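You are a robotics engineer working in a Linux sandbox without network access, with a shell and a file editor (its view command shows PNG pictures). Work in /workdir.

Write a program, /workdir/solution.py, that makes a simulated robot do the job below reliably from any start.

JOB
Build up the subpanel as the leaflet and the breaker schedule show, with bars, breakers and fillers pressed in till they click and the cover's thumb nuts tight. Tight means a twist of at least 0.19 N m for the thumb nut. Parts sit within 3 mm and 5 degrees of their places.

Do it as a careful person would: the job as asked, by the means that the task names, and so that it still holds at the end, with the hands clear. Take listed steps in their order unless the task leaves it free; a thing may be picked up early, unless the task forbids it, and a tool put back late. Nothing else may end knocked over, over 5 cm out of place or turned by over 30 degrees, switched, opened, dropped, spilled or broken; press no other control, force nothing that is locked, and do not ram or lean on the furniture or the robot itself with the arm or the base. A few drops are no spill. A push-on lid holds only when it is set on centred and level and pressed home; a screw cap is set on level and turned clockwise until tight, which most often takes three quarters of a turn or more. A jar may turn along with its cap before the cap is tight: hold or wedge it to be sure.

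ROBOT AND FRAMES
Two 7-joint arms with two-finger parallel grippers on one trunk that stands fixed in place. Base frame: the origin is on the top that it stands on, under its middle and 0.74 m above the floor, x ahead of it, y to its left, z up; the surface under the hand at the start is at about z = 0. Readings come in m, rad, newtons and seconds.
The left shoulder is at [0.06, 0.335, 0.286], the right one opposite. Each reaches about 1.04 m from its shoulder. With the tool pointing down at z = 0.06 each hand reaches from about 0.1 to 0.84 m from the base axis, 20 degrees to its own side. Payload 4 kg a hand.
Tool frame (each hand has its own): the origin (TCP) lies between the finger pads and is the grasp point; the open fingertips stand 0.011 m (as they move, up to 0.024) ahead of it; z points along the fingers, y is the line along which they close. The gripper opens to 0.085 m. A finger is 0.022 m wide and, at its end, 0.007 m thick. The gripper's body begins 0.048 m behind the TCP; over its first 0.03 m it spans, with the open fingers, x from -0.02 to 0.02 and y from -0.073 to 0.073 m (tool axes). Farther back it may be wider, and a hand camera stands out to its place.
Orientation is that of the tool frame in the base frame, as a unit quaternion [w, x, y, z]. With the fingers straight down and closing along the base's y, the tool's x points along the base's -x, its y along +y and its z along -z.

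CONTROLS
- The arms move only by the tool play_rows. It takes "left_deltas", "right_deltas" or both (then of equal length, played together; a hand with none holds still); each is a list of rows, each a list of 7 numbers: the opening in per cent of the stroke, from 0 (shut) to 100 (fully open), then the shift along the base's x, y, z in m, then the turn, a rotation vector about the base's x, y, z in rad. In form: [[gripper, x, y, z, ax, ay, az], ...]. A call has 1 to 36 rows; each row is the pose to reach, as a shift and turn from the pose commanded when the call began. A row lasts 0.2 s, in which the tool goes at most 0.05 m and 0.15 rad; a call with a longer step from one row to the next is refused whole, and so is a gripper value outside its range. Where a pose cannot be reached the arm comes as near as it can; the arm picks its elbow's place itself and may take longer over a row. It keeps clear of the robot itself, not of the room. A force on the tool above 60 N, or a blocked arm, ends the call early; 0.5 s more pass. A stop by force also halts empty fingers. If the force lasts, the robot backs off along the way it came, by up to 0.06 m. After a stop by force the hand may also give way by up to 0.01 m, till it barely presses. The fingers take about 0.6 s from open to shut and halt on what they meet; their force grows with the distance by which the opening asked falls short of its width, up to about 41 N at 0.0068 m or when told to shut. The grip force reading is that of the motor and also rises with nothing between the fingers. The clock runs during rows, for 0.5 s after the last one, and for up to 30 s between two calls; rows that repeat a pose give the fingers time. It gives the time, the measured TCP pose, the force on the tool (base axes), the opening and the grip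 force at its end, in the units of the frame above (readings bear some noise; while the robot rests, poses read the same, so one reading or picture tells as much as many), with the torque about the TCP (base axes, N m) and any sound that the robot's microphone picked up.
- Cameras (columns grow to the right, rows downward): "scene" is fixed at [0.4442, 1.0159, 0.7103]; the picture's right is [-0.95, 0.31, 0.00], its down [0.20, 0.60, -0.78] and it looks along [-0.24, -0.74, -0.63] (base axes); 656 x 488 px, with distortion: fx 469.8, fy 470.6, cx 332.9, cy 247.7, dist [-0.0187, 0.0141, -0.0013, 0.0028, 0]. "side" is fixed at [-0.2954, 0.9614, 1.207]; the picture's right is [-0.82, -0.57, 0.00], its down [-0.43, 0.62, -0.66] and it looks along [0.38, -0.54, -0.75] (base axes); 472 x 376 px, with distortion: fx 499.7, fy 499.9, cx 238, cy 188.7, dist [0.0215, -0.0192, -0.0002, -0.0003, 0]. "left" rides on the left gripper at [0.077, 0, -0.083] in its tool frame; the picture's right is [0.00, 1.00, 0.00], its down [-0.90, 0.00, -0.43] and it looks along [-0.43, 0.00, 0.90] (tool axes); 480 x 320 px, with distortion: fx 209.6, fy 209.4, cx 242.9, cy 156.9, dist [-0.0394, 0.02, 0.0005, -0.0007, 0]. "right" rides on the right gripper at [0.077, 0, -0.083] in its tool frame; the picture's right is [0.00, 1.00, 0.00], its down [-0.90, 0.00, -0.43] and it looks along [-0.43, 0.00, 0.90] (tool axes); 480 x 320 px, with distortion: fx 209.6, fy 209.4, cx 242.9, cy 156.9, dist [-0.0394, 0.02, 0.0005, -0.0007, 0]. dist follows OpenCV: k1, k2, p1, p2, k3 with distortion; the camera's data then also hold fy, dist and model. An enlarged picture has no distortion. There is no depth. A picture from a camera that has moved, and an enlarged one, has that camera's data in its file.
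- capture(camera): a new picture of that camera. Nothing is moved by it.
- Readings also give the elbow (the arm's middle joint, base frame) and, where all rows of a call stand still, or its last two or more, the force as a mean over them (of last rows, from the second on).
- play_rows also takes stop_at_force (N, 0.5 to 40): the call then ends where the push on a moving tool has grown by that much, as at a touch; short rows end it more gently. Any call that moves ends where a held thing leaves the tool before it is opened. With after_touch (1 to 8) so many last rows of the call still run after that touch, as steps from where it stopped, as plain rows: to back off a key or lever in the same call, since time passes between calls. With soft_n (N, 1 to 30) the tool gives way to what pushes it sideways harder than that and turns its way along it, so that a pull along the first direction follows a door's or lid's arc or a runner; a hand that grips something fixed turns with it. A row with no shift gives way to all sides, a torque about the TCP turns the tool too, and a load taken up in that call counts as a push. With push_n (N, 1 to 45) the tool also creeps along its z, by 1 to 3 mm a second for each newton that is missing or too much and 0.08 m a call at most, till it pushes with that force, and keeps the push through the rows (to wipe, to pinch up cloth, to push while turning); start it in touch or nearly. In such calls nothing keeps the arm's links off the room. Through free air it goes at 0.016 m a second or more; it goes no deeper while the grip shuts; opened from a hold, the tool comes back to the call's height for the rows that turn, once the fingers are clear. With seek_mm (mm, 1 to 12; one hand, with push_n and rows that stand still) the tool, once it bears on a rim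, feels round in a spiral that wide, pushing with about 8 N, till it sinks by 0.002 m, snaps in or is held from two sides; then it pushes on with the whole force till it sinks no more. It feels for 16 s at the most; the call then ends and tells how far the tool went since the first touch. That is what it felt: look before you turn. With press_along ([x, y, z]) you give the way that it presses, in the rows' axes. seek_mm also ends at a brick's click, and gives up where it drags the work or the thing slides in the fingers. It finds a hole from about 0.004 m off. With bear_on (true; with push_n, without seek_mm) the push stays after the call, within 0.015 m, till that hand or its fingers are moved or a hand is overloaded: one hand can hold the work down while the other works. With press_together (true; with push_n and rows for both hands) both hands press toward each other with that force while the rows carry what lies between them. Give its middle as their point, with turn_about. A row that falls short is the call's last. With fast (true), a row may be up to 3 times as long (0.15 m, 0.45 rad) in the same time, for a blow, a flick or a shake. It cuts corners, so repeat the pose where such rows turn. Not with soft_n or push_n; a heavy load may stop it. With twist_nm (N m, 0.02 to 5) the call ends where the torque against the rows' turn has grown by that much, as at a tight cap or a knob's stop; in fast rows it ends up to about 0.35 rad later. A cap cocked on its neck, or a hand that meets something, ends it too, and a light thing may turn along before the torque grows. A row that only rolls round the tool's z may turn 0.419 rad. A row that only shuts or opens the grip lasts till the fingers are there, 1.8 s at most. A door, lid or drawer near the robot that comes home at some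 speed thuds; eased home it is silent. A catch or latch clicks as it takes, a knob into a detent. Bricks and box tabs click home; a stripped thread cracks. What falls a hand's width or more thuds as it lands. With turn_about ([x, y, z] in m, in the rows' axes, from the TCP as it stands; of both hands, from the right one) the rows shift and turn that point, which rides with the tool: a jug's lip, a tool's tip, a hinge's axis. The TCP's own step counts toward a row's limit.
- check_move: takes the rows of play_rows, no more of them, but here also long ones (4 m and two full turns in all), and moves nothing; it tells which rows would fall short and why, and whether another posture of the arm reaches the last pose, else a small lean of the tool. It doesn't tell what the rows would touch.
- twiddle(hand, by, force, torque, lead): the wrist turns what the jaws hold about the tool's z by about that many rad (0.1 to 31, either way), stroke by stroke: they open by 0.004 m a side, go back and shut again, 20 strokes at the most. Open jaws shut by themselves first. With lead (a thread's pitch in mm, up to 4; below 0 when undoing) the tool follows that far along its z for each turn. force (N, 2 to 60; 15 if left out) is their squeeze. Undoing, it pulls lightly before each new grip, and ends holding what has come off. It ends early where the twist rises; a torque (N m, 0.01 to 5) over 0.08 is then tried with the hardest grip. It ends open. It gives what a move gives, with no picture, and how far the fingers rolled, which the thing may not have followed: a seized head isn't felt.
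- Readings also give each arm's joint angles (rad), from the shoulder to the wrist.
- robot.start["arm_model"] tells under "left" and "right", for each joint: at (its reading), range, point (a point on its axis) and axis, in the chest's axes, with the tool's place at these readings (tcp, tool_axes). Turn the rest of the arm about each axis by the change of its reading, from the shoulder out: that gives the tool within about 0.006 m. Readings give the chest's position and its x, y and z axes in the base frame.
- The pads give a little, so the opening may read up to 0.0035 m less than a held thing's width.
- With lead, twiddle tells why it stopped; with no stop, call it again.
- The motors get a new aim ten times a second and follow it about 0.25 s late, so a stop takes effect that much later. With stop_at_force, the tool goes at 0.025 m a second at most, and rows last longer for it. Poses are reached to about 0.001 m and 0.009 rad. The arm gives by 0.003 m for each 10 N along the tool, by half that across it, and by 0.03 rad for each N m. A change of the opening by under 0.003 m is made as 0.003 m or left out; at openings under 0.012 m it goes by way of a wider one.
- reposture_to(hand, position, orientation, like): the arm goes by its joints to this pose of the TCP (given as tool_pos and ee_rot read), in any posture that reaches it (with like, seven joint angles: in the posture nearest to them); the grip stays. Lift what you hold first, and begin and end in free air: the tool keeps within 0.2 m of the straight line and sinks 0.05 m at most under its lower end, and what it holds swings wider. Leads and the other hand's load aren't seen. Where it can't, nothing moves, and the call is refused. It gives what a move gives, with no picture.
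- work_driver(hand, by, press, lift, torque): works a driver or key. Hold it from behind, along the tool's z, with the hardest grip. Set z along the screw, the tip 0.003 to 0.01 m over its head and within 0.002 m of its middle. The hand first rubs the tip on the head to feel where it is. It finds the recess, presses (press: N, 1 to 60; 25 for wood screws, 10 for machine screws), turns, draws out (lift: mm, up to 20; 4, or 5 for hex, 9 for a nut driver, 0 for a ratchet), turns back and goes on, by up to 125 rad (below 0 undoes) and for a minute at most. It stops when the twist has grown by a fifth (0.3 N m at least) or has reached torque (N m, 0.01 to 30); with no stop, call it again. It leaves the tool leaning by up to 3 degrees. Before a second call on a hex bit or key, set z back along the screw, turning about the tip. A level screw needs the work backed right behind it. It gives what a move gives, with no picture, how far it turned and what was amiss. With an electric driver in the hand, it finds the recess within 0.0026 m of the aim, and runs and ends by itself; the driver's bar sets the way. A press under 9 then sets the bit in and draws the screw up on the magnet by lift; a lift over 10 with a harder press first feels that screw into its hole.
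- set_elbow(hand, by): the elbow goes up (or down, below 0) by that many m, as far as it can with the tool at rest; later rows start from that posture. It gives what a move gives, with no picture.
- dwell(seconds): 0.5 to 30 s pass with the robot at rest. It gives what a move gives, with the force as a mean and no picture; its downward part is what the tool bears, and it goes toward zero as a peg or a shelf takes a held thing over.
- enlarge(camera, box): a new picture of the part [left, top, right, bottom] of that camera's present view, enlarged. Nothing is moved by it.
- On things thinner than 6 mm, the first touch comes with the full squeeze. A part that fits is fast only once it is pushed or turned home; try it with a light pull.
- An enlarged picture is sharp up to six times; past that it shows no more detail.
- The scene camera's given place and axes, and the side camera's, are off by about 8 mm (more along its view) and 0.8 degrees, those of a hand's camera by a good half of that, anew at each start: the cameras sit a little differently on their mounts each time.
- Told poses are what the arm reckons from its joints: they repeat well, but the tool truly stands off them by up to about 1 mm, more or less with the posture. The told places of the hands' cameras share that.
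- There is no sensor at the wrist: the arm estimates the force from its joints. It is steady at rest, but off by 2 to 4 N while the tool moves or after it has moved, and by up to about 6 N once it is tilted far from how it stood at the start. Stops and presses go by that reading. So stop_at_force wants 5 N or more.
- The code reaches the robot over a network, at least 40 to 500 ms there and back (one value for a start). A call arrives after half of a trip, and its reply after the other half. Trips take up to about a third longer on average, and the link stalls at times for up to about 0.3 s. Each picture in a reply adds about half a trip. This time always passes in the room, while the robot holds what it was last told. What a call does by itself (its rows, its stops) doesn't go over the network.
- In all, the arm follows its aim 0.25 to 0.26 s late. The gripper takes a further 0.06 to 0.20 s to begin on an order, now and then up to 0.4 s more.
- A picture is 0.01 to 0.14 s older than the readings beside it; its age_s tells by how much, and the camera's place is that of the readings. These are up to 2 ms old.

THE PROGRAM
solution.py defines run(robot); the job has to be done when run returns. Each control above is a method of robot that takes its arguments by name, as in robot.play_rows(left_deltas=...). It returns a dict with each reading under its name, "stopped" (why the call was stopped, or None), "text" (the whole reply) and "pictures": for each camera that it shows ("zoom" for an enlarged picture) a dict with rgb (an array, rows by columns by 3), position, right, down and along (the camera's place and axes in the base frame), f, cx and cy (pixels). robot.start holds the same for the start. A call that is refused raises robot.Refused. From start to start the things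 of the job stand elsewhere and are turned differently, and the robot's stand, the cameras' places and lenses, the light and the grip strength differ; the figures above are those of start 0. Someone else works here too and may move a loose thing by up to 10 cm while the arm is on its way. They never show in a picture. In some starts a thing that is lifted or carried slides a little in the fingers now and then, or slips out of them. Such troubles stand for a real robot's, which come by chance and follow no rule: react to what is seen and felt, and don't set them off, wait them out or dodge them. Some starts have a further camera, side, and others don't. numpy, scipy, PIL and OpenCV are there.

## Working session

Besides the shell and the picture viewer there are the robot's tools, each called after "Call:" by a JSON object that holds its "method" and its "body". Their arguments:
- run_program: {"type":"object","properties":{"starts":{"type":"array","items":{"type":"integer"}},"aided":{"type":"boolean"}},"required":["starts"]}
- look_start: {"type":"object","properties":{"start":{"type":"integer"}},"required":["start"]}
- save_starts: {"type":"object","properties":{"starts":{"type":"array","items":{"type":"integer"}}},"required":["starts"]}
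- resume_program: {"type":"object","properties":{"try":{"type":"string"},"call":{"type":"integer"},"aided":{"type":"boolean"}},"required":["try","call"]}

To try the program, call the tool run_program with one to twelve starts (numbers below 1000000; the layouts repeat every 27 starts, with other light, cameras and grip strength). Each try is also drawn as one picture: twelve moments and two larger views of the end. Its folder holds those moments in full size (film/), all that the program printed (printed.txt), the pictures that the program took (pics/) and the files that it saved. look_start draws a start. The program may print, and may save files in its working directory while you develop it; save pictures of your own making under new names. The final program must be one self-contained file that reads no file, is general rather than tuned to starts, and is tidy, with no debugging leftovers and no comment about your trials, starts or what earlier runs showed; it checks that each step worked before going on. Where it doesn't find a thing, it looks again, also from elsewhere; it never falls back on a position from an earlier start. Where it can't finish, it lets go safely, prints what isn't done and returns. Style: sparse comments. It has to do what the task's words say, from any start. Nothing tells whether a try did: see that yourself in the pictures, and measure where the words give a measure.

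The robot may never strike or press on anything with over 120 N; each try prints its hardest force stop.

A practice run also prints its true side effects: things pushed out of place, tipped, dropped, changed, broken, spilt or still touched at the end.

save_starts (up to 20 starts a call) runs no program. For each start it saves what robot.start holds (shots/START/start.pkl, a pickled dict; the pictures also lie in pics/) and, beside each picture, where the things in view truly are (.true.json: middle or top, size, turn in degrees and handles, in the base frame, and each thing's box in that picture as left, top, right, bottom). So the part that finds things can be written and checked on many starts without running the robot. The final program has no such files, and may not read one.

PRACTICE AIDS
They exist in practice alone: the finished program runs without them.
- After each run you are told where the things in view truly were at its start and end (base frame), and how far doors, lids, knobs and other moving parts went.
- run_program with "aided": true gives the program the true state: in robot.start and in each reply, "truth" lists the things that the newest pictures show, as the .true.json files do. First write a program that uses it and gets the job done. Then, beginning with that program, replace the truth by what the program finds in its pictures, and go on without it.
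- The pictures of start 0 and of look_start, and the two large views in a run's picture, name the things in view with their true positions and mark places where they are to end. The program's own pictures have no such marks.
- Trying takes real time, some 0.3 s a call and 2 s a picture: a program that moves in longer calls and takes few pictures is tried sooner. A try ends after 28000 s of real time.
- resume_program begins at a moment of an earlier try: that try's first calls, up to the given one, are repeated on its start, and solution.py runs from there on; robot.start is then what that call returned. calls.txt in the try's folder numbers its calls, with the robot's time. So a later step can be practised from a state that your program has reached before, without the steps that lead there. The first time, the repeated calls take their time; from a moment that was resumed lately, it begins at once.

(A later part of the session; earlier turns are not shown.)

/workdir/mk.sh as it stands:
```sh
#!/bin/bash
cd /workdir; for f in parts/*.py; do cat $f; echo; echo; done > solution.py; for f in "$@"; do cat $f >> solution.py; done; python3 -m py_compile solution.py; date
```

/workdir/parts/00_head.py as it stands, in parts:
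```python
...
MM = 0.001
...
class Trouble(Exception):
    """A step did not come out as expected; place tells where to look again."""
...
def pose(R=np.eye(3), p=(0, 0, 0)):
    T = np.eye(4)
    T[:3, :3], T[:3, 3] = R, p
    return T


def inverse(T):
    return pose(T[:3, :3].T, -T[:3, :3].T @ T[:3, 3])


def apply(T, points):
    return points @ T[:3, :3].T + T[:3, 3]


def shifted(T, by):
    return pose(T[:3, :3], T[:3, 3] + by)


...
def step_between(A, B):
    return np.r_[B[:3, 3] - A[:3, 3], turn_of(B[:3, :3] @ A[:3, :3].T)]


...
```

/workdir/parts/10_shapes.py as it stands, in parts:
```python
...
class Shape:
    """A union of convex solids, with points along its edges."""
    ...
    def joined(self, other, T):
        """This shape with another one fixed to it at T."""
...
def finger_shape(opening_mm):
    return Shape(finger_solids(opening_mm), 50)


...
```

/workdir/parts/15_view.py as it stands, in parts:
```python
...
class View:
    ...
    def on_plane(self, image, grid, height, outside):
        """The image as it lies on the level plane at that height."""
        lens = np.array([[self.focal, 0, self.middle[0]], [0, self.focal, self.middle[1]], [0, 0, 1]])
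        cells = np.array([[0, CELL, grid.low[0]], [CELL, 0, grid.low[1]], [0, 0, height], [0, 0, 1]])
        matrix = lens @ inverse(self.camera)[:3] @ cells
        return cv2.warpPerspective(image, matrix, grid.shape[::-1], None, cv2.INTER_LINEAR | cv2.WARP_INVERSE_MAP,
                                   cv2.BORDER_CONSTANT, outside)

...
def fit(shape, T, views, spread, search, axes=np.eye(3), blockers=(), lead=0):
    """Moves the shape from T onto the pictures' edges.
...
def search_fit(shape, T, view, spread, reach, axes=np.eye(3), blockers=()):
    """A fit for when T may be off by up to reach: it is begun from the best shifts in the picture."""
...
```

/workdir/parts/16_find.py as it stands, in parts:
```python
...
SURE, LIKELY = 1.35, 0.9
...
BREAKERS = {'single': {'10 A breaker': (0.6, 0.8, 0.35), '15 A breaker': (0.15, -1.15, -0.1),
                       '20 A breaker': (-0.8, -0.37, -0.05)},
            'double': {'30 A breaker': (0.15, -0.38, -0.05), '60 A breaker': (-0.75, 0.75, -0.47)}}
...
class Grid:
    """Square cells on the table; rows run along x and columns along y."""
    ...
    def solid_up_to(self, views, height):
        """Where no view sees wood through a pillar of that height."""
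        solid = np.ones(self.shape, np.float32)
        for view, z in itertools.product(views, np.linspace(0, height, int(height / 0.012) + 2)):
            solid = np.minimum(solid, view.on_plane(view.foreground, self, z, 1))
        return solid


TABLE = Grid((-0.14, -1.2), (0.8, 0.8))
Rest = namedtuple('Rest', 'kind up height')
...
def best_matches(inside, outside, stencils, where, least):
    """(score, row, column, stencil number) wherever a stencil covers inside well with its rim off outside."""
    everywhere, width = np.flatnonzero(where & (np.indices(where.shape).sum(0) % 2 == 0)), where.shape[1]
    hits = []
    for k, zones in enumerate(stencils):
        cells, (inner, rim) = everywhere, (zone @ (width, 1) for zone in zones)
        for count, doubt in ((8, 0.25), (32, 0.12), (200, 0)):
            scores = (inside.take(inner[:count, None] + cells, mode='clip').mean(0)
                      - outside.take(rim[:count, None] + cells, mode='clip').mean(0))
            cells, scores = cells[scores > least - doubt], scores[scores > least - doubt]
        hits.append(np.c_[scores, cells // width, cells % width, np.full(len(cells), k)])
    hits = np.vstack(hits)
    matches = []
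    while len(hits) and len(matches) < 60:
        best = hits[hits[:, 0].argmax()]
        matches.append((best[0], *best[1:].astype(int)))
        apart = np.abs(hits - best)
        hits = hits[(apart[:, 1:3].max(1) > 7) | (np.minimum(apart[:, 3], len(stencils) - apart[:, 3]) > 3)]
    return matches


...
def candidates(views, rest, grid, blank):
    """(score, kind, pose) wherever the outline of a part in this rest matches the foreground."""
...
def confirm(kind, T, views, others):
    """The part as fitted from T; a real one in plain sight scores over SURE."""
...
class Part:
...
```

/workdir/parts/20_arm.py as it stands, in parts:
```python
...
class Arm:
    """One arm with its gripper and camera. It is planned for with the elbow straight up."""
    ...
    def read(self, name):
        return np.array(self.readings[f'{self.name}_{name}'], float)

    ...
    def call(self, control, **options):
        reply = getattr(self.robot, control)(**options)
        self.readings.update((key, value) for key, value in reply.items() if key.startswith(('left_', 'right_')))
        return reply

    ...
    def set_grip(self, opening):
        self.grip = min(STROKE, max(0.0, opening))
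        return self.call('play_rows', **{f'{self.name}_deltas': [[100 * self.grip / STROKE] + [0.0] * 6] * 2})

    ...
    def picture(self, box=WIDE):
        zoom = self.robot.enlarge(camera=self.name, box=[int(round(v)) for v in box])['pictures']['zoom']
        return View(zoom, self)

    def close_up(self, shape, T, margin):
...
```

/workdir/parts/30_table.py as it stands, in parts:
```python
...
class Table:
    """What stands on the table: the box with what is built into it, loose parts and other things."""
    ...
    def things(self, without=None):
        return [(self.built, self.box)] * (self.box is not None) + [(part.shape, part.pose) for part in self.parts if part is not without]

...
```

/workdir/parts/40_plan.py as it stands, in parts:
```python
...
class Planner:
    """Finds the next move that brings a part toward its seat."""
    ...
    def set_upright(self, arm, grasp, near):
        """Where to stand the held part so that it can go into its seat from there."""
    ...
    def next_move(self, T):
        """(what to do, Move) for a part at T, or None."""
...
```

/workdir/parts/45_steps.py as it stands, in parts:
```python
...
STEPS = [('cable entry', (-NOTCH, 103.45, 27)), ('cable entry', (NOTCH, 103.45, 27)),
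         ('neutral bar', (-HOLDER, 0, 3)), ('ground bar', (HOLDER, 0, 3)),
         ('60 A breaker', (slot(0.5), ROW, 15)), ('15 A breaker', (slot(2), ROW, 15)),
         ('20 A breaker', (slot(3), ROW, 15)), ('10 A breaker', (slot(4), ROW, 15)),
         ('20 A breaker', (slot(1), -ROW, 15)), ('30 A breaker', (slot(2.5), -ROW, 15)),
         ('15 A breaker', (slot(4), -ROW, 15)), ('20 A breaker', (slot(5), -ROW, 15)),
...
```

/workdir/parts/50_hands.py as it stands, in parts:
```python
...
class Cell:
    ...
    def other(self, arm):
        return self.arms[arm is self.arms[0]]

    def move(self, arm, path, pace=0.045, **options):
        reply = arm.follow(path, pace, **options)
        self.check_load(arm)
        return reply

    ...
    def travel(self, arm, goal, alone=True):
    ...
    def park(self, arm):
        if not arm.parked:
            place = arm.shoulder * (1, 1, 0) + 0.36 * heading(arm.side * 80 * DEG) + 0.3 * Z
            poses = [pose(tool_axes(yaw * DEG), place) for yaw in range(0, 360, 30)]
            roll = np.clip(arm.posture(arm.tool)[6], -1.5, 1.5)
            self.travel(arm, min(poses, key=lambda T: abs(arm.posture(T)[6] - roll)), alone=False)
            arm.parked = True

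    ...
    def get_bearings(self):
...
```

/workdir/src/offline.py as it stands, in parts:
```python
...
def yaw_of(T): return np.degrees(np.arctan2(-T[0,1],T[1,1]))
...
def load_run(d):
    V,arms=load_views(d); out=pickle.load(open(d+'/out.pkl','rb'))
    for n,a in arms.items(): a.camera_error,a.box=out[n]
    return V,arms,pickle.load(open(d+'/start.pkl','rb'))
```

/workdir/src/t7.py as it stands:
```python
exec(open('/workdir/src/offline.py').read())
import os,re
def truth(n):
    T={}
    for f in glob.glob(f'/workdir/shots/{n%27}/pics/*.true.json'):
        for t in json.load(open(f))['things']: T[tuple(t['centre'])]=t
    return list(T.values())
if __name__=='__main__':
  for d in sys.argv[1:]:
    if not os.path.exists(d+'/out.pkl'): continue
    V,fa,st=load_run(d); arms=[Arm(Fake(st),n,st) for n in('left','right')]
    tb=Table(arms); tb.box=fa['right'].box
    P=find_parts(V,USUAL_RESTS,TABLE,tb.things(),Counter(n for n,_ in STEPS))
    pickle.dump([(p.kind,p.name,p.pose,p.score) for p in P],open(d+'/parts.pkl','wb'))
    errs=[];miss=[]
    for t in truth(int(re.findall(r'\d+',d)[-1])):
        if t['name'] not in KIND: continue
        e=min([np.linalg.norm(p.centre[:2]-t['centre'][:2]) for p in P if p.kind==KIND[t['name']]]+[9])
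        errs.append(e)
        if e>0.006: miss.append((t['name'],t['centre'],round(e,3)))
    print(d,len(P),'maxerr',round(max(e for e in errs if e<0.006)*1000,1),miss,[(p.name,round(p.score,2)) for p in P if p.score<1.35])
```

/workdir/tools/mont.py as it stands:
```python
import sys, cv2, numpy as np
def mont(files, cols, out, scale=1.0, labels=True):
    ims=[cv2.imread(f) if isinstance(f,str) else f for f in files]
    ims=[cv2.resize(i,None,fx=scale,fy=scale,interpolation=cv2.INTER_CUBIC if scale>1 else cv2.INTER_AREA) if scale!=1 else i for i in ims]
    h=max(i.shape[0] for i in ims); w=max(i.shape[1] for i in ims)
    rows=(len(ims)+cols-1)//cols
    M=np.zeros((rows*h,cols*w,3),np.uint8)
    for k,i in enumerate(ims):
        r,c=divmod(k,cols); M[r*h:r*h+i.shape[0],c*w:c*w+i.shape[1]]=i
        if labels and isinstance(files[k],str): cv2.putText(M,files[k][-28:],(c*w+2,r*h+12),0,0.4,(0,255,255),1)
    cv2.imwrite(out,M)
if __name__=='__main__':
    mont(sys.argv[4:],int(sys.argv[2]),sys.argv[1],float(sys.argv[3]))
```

View /workdir/v/a.png

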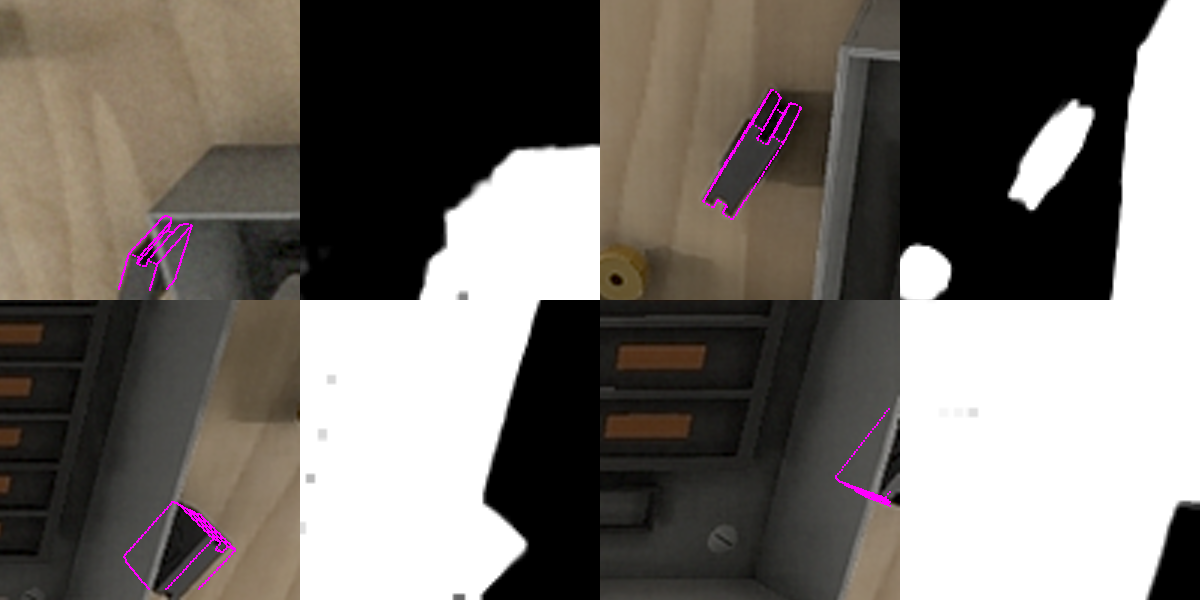

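```bash
cd /workdir && cat > /tmp/a.py <<'EOF'
exec(open('/workdir/src/offline.py').read())
V,fa,st=load_run('runs/012_start8')
g=Grid((0.10,-0.29),(0.26,-0.13)); h=0.0337
ms=[v.on_plane(v.foreground,g,h,np.nan) for v in V]
top=np.nan_to_num(np.fmin.reduce(ms)); solid=g.solid_up_to(V,h)
ims=[np.nan_to_num(m,nan=0.5) for m in ms if np.isfinite(m).any()]+[top,solid]
ims=[cv2.cvtColor(cv2.resize((m*255).astype(np.uint8),None,fx=3,fy=3,interpolation=0),8) for m in ims]
mont(ims,4,'v/a.png',1)
blank=np.zeros(TABLE.shape)
for s,k,T in candidates(V,Rest('entry',Z,h),TABLE,blank)[:60]: print(round(s,2),(T[:2,3]*1000).round(),round(yaw_of(T)),end=' | ')
EOF
python3 /tmp/a.py
```

```text
0.93 [ 424. -756.] 120 | 0.92 [244. -16.] 110 | 0.89 [ 744. -552.] 90 | 0.89 [ 746. -782.] 80 | 0.87 [750. 106.] 100 | 0.85 [716. 268.] 110 | 0.84 [ -30. -186.] 90 | 0.84 [ 744. -536.] 90 | 0.84 [726. 338.] 90 | 0.84 [748. 200.] 90 | 0.84 [ 746. -766.] 100 | 0.84 [ 746. -606.] 80 | 0.83 [ 408. -664.] 80 | 0.83 [752.  88.] 90 | 0.83 [714. 302.] 80 | 0.82 [-34. 222.] 90 | 0.81 [238. 446.] 90 | 0.81 [ 742. -642.] 90 | 0.81 [ 742. -674.] 90 | 0.81 [ -30. -262.] 90 | 0.81 [ -30. -282.] 90 | 0.81 [ 744. -520.] 90 | 0.81 [ 742. -658.] 90 | 0.81 [ -30. -298.] 90 | 0.81 [ -30. -246.] 90 | 0.81 [ 744. -624.] 90 | 0.81 [ -30. -202.] 90 | 0.81 [712. 284.] 90 | 0.81 [ 742. -750.] 90 | 0.81 [ 744. -716.] 90 | 0.81 [ 744. -504.] 90 | 0.81 [ 744. -732.] 90 | 0.81 [-36. 264.] 90 | 0.81 [ 744. -700.] 90 | 0.81 [ -30. -230.] 90 | 0.81 [-36. 312.] 90 | 0.8 [-36. 280.] 90 | 0.8 [ 744. -488.] 90 | 0.8 [-36. 248.] 90 | 0.8 [ -26. -418.] 90 | 0.8 [-36. 296.] 90 | 0.8 [750.  42.] 90 | 0.79 [-42. 522.] 90 | 0.79 [ 744. -472.] 90 | 0.79 [ 742. -454.] 90 | 0.79 [750.  26.] 90 | 0.79 [ 222. -590.] 90 | 0.79 [ -26. -390.] 90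 | 0.79 [ -30. -314.] 90 | 0.79 [-42. 566.] 90 | 0.79 [750.  62.] 90 | 0.79 [732. 412.] 0 | 0.78 [-42. 538.] 90 | 0.78 [-42. 594.] 90 | 0.78 [-42. 506.] 90 | 0.78 [238. 430.] 90 | 0.77 [ 742. -438.] 90 | 0.77 [726. 350.] 50 | 0.77 [-42. 618.] 90 | 0.77 [750.  10.] 90 | 
```

View /workdir/v/a.png

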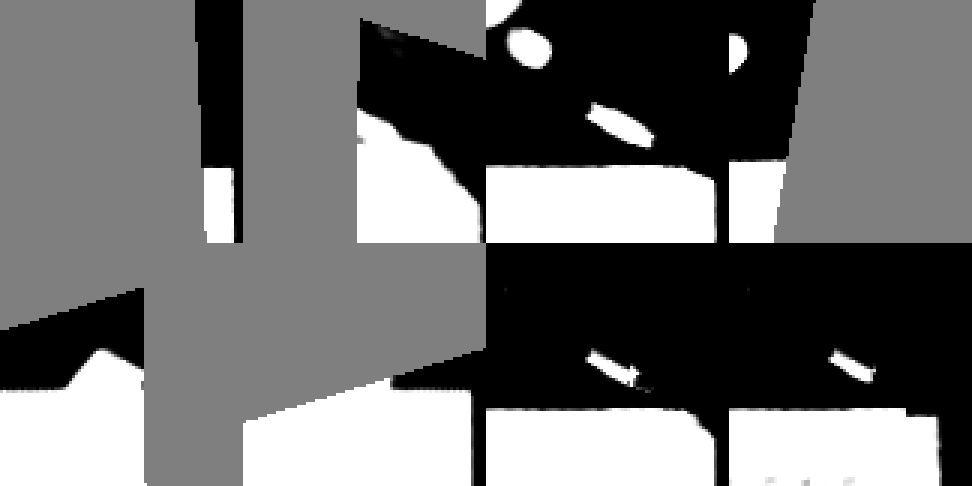

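```bash
cd /workdir && sed -i 's/len(matches) < 60/len(matches) < 200/' parts/16_find.py && timeout 100 python3 -u src/t7.py runs/012_start8 && (timeout 400 python3 -u src/t4.py runs/011_start0 runs/011_start3 runs/012_start{1,4,5} & timeout 400 python3 -u src/t4.py runs/012_start{7,8,9,10,13}; wait)
```

```text
runs/012_start8 17 maxerr 2.3 [] []
_start0 0 10 ca:LdLs ca:Ls ne:Rps gr:Lps 60:LdLs 15:LdLs 20:LdLdLs 10:LdLs 20:LdLs 30:RdRs 15:LdLs 20:RdRs co:Ls fi:Ls fi:Ls th:Ls th:Ls
_start7 0 13 ca:Ls ca:Rs ne:Rps gr:Rps 60:RdRs 15:LdLs 20:LdRdRs 10:LdLdLs 20:LdLdLs 30:RdLs 15:LdLdLs 20:RdRdRs co:Ls fi:Ls fi:Rs th:Ls th:RdLs
_start8 0 13 ca:Ls ca:LdRs ne:Lps gr:RpdRs 60:RdRs 15:RdLdLs 20:RdRs 10:RdRs 20:RdRs 30:RdRdRs 15:RdRs 20:RdRs co:Ls fi:Rs fi:Rs th:Rs th:LdRs
_start9 0 20 ca:Rs ca:FAIL[8. 3.] ne:Lps gr:RpdRs 60:RdLdLs 15:RdLdLs 20:RdLdLs 10:RdLdLs 20:RdLdLs 30:RdLdLs 15:LdLdLs 20:RdRs co:Ls fi:Rs fi:Rs th:Rs th:RdRs
start10 0 6 ca:Rs ca:RdRs ne:FAIL[  7. -49.] gr:RpdRs 60:RdRdRs 15:RdRdRs 20:RdRdRs 10:RdRdRs 20:RdRdRs 30:RdRs 15:RdRdRs 20:RdRdRs co:Rs fi:Rs fi:Rs th:FAIL[ 14. -72.] th:Rs
start13 0 8 ca:Ls ca:Ls ne:Rps gr:Rps 60:RdRs 15:LdRdRs 20:LdLs 10:LdLs 20:LdLs 30:RdRs 15:RdRs 20:LdRdRs co:Ls fi:Ls fi:Ls th:Rs th:Ls
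```

```bash
cd /workdir && cat > parts/60_work.py <<'EOF'
# ---------------------------------------------------------------- handling parts

Load = namedtuple('Load', 'part pose width opening')
HOVER = 0.1


class Work(Cell):
    """Picking parts up, setting them down, passing them on and seating them."""

    def reach(self, arm, goal, alone=True):
        if not self.travel(arm, goal, alone):
            self.barred.append((arm, shifted(goal, -HOVER * Z)))
            raise Trouble('a pose was out of reach')

    def feel(self, arm, path, force=10, pace=0.005):
        """Follows the path slowly; tells whether it got to the end without touching."""
        return not self.move(arm, path, pace, stop_at_force=force)['stopped']

    def rise(self, arm, by=HOVER):
        self.move(arm, [shifted(arm.tool, by * Z)], 0.025)

    def sight(self, arm, part):
        view = arm.close_up(part.shape, part.pose, 0.015)
        seen = confirm(part.kind, part.pose, [view], self.table.things(part))
        if seen.score < LIKELY:
            raise Trouble(f'the {part.name} is not where it was', part.centre)
        part.pose = seen.pose

    def close(self, arm, part, grasp):
        held = inverse(arm.tool) @ part.pose
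        arm.set_grip(0)
        if not -0.0045 < arm.opening - grasp.width < 0.002:
            arm.set_grip(grasp.opening)
            return False
        arm.load = Load(part, held, grasp.width, grasp.opening)
        return True

    def let_go(self, arm):
        load, arm.load = arm.load, None
        load.part.pose = arm.tool @ load.pose
        arm.set_grip(load.opening)

    def pick(self, arm, part, grasp):
        arm.grip = grasp.opening
        self.reach(arm, shifted(part.pose @ grasp.tool, HOVER * Z))
        self.sight(arm, part)
        tool = part.pose @ grasp.tool
        above = apply(part.pose, part.shape.corners)[:, 2].max() - tool[2, 3] + 0.035
        self.move(arm, [shifted(tool, HOVER * Z), shifted(tool, above * Z)], 0.02)
        if not (self.feel(arm, [tool]) and self.close(arm, part, grasp)):
            self.rise(arm)
            raise Trouble(f'the fingers missed the {part.name}', part.centre)
        self.table.parts.remove(part)
        self.rise(arm)

    def look_at_load(self, arm):
        """Finds how the part sits in the fingers now."""
        load = arm.load
        T = arm.tool @ load.pose
        view = arm.close_up(load.part.shape, T, 0.012)
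        found = search_fit(load.part.shape, T, view, (0.003, 0.001, 0.003, 0.01, 0.06, 0.01), 0.008, arm.tool[:3, :3])
        arm.load = load._replace(pose=inverse(arm.tool) @ found.pose)
        return found

    def set_down(self, arm, goal):
        part = arm.load.part
        self.reach(arm, shifted(goal @ inverse(arm.load.pose), HOVER * Z))
        self.look_at_load(arm)
        tool = goal @ inverse(arm.load.pose)
        self.move(arm, [shifted(tool, HOVER * Z), shifted(tool, 0.03 * Z)], 0.02)
        self.feel(arm, [shifted(tool, 0.003 * Z)])
        self.feel(arm, [shifted(tool, -0.5 * MM * Z)], pace=0.002)
        self.let_go(arm)
        part.pose = goal
        self.table.parts.append(part)
        self.rise(arm)

    def hand_over(self, giver, meeting, grasp):
        taker, part = self.other(giver), giver.load.part
        self.reach(giver, meeting @ inverse(giver.load.pose))
        self.look_at_load(giver)
        part.pose = giver.tool @ giver.load.pose
        taker.grip = grasp.opening
        back = pose(p=-0.08 * Z)
        self.reach(taker, part.pose @ grasp.tool @ back, alone=False)
        view = taker.close_up(part.shape, part.pose, 0.012)
        blockers = [(finger_shape(round(giver.opening / MM)), giver.tool)]
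        part.pose = search_fit(part.shape, part.pose, view, (0.002,) * 3 + (0.01,) * 3, 0.008, blockers=blockers).pose
        tool = part.pose @ grasp.tool
        self.move(taker, [tool @ back, tool @ pose(p=-0.025 * Z)], 0.02)
        if not (self.feel(taker, [tool]) and self.close(taker, part, grasp)):
            self.move(taker, [tool @ back], 0.02)
            raise Trouble(f'the other hand missed the {part.name}')
        self.let_go(giver)
        self.move(giver, [giver.tool @ back], 0.02)
        self.park(giver)

    def look_at_box(self, arm):
        blockers = [(arm.load.part.shape, arm.tool @ arm.load.pose)] if arm.load else []
        view = arm.picture((40, 0, 440, 267))
        found = fit(self.table.built, arm.box, [view], (0.003, 0.003, 0.001, 0.002, 0.002, 0.005), 0.004, blockers=blockers)
        arm.box = found.pose
        return found

    def seat(self, arm, goal):
        """Lowers the held part into its seat and presses it home; goal is that pose in the box."""
        part = arm.load.part
        rise = max(0.1 - goal[2, 3], 0.045)
        self.reach(arm, shifted(arm.box @ goal @ inverse(arm.load.pose), rise * Z))
        self.look_at_load(arm)
        self.look_at_box(arm)
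        tool = arm.box @ goal @ inverse(arm.load.pose)
        aside = arm.box[:3, 0] * MM * (part.kind in BREAKERS)
        self.move(arm, [shifted(tool, rise * Z + aside)], 0.02, rest=1)
        self.feel(arm, [shifted(tool, 0.009 * Z + aside), shifted(tool, 0.007 * Z)])
        self.feel(arm, [tool], pace=0.002)
        if part.kind not in ('cover', 'nut'):
            self.move(arm, [arm.tool], rest=8, push_n=35, press_along=[0, 0, -1])
        self.target = tool
        if part.kind == 'nut':
            arm.load = None
            arm.call('twiddle', hand=arm.name, by=30, lead=1.0, torque=0.3)
            arm.grip = 0.04
        else:
            self.let_go(arm)
        self.table.built = self.table.built.joined(part.shape, goal)
        self.rise(arm)

    def install(self, name, place):
        seat = pose(p=np.array(place) * MM)
        part = min((part for part in self.table.parts if part.name == name),
                   key=lambda part: np.linalg.norm(part.centre - self.table.box[:3, 3]))
        for _ in range(5):
            planner = Planner(self.table, self.arms, part, self.table.box @ seat, self.barred)
            action, (arm, grasp, goal) = planner.next_move(part.pose)
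            self.pick(arm, part, grasp)
            if action == 'pass':
                _, meeting, grasp = planner.meeting(arm, grasp)
                self.hand_over(arm, meeting, grasp)
                arm = self.other(arm)
                goal = next((move.goal for _, move in planner.seatings
                             if move.arm is arm and np.allclose(move.grasp.tool, grasp.tool)), None)
                action = 'set down' if goal is None else 'seat'
                if goal is None:
                    goal = planner.set_upright(arm, grasp, self.table.box[:3, 3])[1]
            if action == 'seat':
                return self.seat(arm, inverse(self.table.box) @ goal)
            self.set_down(arm, goal)
EOF
cat > src/dev_head.py <<'EOF'


import pickle, time as _time, os as _os, sys as _sys, traceback as _tb
np.set_printoptions(precision=2, suppress=True, linewidth=200)
class Recorder:
    def __init__(s, robot, first=0):
        s._r=robot; s.start=robot.start; s.Refused=robot.Refused; s.log=[]; s.truth=robot.start.get('truth'); s.t_robot=0; s.n=first; s.trace=open('trace.txt','w',buffering=1)
        if not first: pickle.dump(robot.start,open('start.pkl','wb'))
    def note(s,*a): print('   ',*a,file=s.trace)
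    def __getattr__(s,name):
        if name.startswith('_'): raise AttributeError(name)
        def f(**k):
            t=_time.time(); fr=_sys._getframe(1); stack=[]
            while fr and len(stack)<8:
                if fr.f_code.co_name not in ('call','follow','move','picture','wrapped','run','<module>','<listcomp>') and 'solution' in fr.f_code.co_filename: stack.append(fr.f_code.co_name)
                fr=fr.f_back
            try: r=getattr(s._r,name)(**k)
            except s.Refused as e:
                s.n+=1; s.log.append((name,k,str(e))); print(s.n,name,'REFUSED',e,file=s.trace); raise
            s.t_robot+=_time.time()-t; s.n+=1
            if r.get('truth'): s.truth=r['truth']
            d=dict(r); d['pictures']={c:{a:b for a,b in p.items() if a!='rgb'} for c,p in r.get('pictures',{}).items()}; d['dt']=_time.time()-t; d['n']=s.n
            s.log.append((name,k,d))
            h=k.get('hand') or k.get('camera') or ('left' if 'left_deltas' in k else 'right')
            line=f"{s.n} {r.get('time_s',0):.0f}s {name[:4]} {h[0]} {'<'.join(stack[:3])}"
            if h+'_tool_pos' in r and name!='enlarge':
                line+=f" p{(np.array(r[h+'_tool_pos'])*1000).round(1)} F{np.array(r[h+'_wrist_force']).round(0)} w{r[h+'_grip_width']*1000:.1f}"
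            extra={a:b for a,b in r.items() if not a.startswith(('left_','right_','chest')) and a not in ('time_s','text','pictures','truth') and b}
            print(line,extra or '',file=s.trace); return r
        return f
    def dump(s): pickle.dump(s.log,open('log.pkl','wb'))
_View=View
_os.makedirs('views',exist_ok=True)
class View(_View):
    def __init__(s,z,a):
        _View.__init__(s,z,a); s.d=dict(z,hand=a.name,tool=a.tool,opening=a.opening,call=a.robot.n,error=a.camera_error,wood=a.wood)
        pickle.dump(s.d,open(f'views/{a.robot.n}.pkl','wb')); s.n=a.robot.n; s.d=None
def save_state(c,tag):
    robot=c.arms[0].robot
    st=dict(n=robot.n,readings={k:v for k,v in c.arms[0].readings.items() if k.startswith(('left_','right_'))},
        arms=[{k:v for k,v in vars(a).items() if k not in('robot','readings','load')} for a in c.arms],
        table={k:v for k,v in vars(c.table).items() if k not in('parts','built')},parts=[(p.kind,p.name,p.pose,p.score) for p in c.table.parts],
        built=vars(c.table.built),rest={k:v for k,v in vars(c).items() if k in ('needed','done')})
    st['table']['clutter']=st['table']['clutter'].astype(np.float16)
    import gzip
    pickle.dump(st,gzip.open(f'state_{tag}.pkl','wb',1)); robot.note('STATE',tag,'at call',robot.n)
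def load_state(cls,robot,path):
    import gzip
    st=pickle.load(gzip.open(path,'rb')); c=cls.__new__(cls); c.arms=[]; c.barred=[]
    robot=Recorder(robot,st['n']) if robot is not None else None
    for d in st['arms']:
        a=Arm.__new__(Arm); vars(a).update(d); a.robot=robot; a.readings=st['readings']; a.load=None; c.arms.append(a)
    c.table=Table.__new__(Table); vars(c.table).update(st['table']); c.table.clutter=c.table.clutter.astype(np.float32)
    c.table.parts=[Part(*p) for p in st['parts']]; c.table.built=Shape.__new__(Shape); vars(c.table.built).update(st['built']); vars(c).update(st['rest'])
    return c,robot
def spy(cls,name,after):
    f=getattr(cls,name)
    def wrapped(s,*a,**k):
        before=dict(load=[x.load for x in s.arms],box=[x.box for x in s.arms],poses=[x.pose for x in a if isinstance(x,Part)])
        r=f(s,*a,**k); after(s,a,r,before); return r
    setattr(cls,name,wrapped)
def dpose(A,B,R=np.eye(3)):
    s=step_between(A,B); return np.r_[s[:3]@R*1000,np.degrees(s[3:]@R)].round(1)
FITS=[]
def _rec(robot,shape,T,blockers=()):
    FITS.append((robot.n,shape,T)); pickle.dump(FITS,open('fits.pkl','wb'))
def _load(s,a,r,b):
    arm=a[0]; i=s.arms.index(arm); arm.robot.note('load moved',dpose(b['load'][i].pose,arm.load.pose),'support %.2f'%r.support); _rec(arm.robot,arm.load.part.kind,r.pose)
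def _box(s,a,r,b):
    arm=a[0]; i=s.arms.index(arm); arm.robot.note('box moved',dpose(b['box'][i],arm.box),'support %.2f'%r.support); _rec(arm.robot,'box',r.pose)
def _sight(s,a,r,b):
    a[0].robot.note('sight',a[1].name,dpose(b['poses'][0],a[1].pose)); _rec(a[0].robot,a[1].kind,a[1].pose)
spy(Work,'look_at_load',_load); spy(Work,'look_at_box',_box); spy(Work,'sight',_sight)
EOF
cat > src/e6.py <<'EOF'
def run(robot):
    t=_time.time()
    if RESUME: c,robot=load_state(Work,robot,RESUME[0]); first=RESUME[1]
    else:
        robot=Recorder(robot); c=Work(robot); c.get_bearings(); first=0
    try:
        for k in range(first,LAST):
            save_state(c,k); robot.note('STEP',k,STEPS[k][0])
            c.install(*STEPS[k]); robot.note('target',c.target[:3,3]*1000)
        save_state(c,LAST)
    finally: robot.dump(); print('real',round(_time.time()-t),round(robot.t_robot))
EOF
echo "RESUME=None; LAST=6" > /tmp/cfg.py; ./mk.sh src/dev_head.py /tmp/cfg.py src/e6.py
```

```text
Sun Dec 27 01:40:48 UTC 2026
```

Call:
{"method": "run_program", "body": {"starts": [0], "aided": true}}

```text
start 0: the program ran to its end; ended at 596 s after 258 calls; force stops 0; side effects: none; picture: runs/013_start0/film.png
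truly, at the start (base frame, m): cable entry middle [0.186, 0.512, 0.017], turned 34.0 degrees; cable entry middle [0.36, 0.561, 0.017], turned -59.0 degrees; subpanel cover middle [0.378, 0.378, 0.016], turned 174.0 degrees; double breaker middle [0.291, -0.302, 0.025], turned -112.0 degrees; single breaker middle [0.317, -0.181, 0.012], turned 3.0 degrees; single breaker middle [0.163, 0.063, 0.012], turned 106.0 degrees; single breaker middle [0.397, -0.086, 0.012], turned 85.0 degrees; single breaker middle [0.5, -0.319, 0.012], turned -124.0 degrees; double breaker middle [0.421, -0.249, 0.025], turned -90.0 degrees; single breaker middle [0.072, -0.096, 0.012], turned -169.0 degrees; single breaker middle [0.554, -0.161, 0.012], turned 35.0 degrees; neutral bar middle [0.119, 0.215, 0.007], turned 105.0 degrees; ground bar middle [0.501, -0.04, 0.007], turned 150.0 degrees; filler plate middle [0.101, -0.238, 0.012], turned 63.0 degrees; thumb nut middle [0.168, -0.025, 0.008], turned -75.0 degrees; filler plate middle [0.297, -0.087, 0.012], turned 96.0 degrees
truly, at the end (base frame, m): cable entry middle [0.424, 0.17, 0.044], turned -90.0 degrees; cable entry middle [0.424, 0.07, 0.044], turned 90.0 degrees; subpanel cover middle [0.378, 0.378, 0.016], turned 174.0 degrees; double breaker middle [0.359, 0.171, 0.051], turned -90.0 degrees; single breaker middle [0.359, 0.133, 0.051], turned -90.0 degrees; single breaker middle [0.163, 0.063, 0.012], turned 106.0 degrees; single breaker middle [0.397, -0.086, 0.012], turned 85.0 degrees; single breaker middle [0.5, -0.319, 0.012], turned -124.0 degrees; double breaker middle [0.421, -0.249, 0.025], turned -90.0 degrees; single breaker middle [0.072, -0.096, 0.012], turned -169.0 degrees; single breaker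 middle [0.554, -0.161, 0.012], turned 35.0 degrees; neutral bar middle [0.32, 0.218, 0.015], turned 90.0 degrees; ground bar middle [0.32, 0.022, 0.016], turned -90.0 degrees; filler plate middle [0.101, -0.238, 0.012], turned 63.0 degrees; thumb nut middle [0.168, -0.025, 0.008], turned -75.0 degrees; filler plate middle [0.297, -0.087, 0.012], turned 96.0 degrees
real 233 199
```

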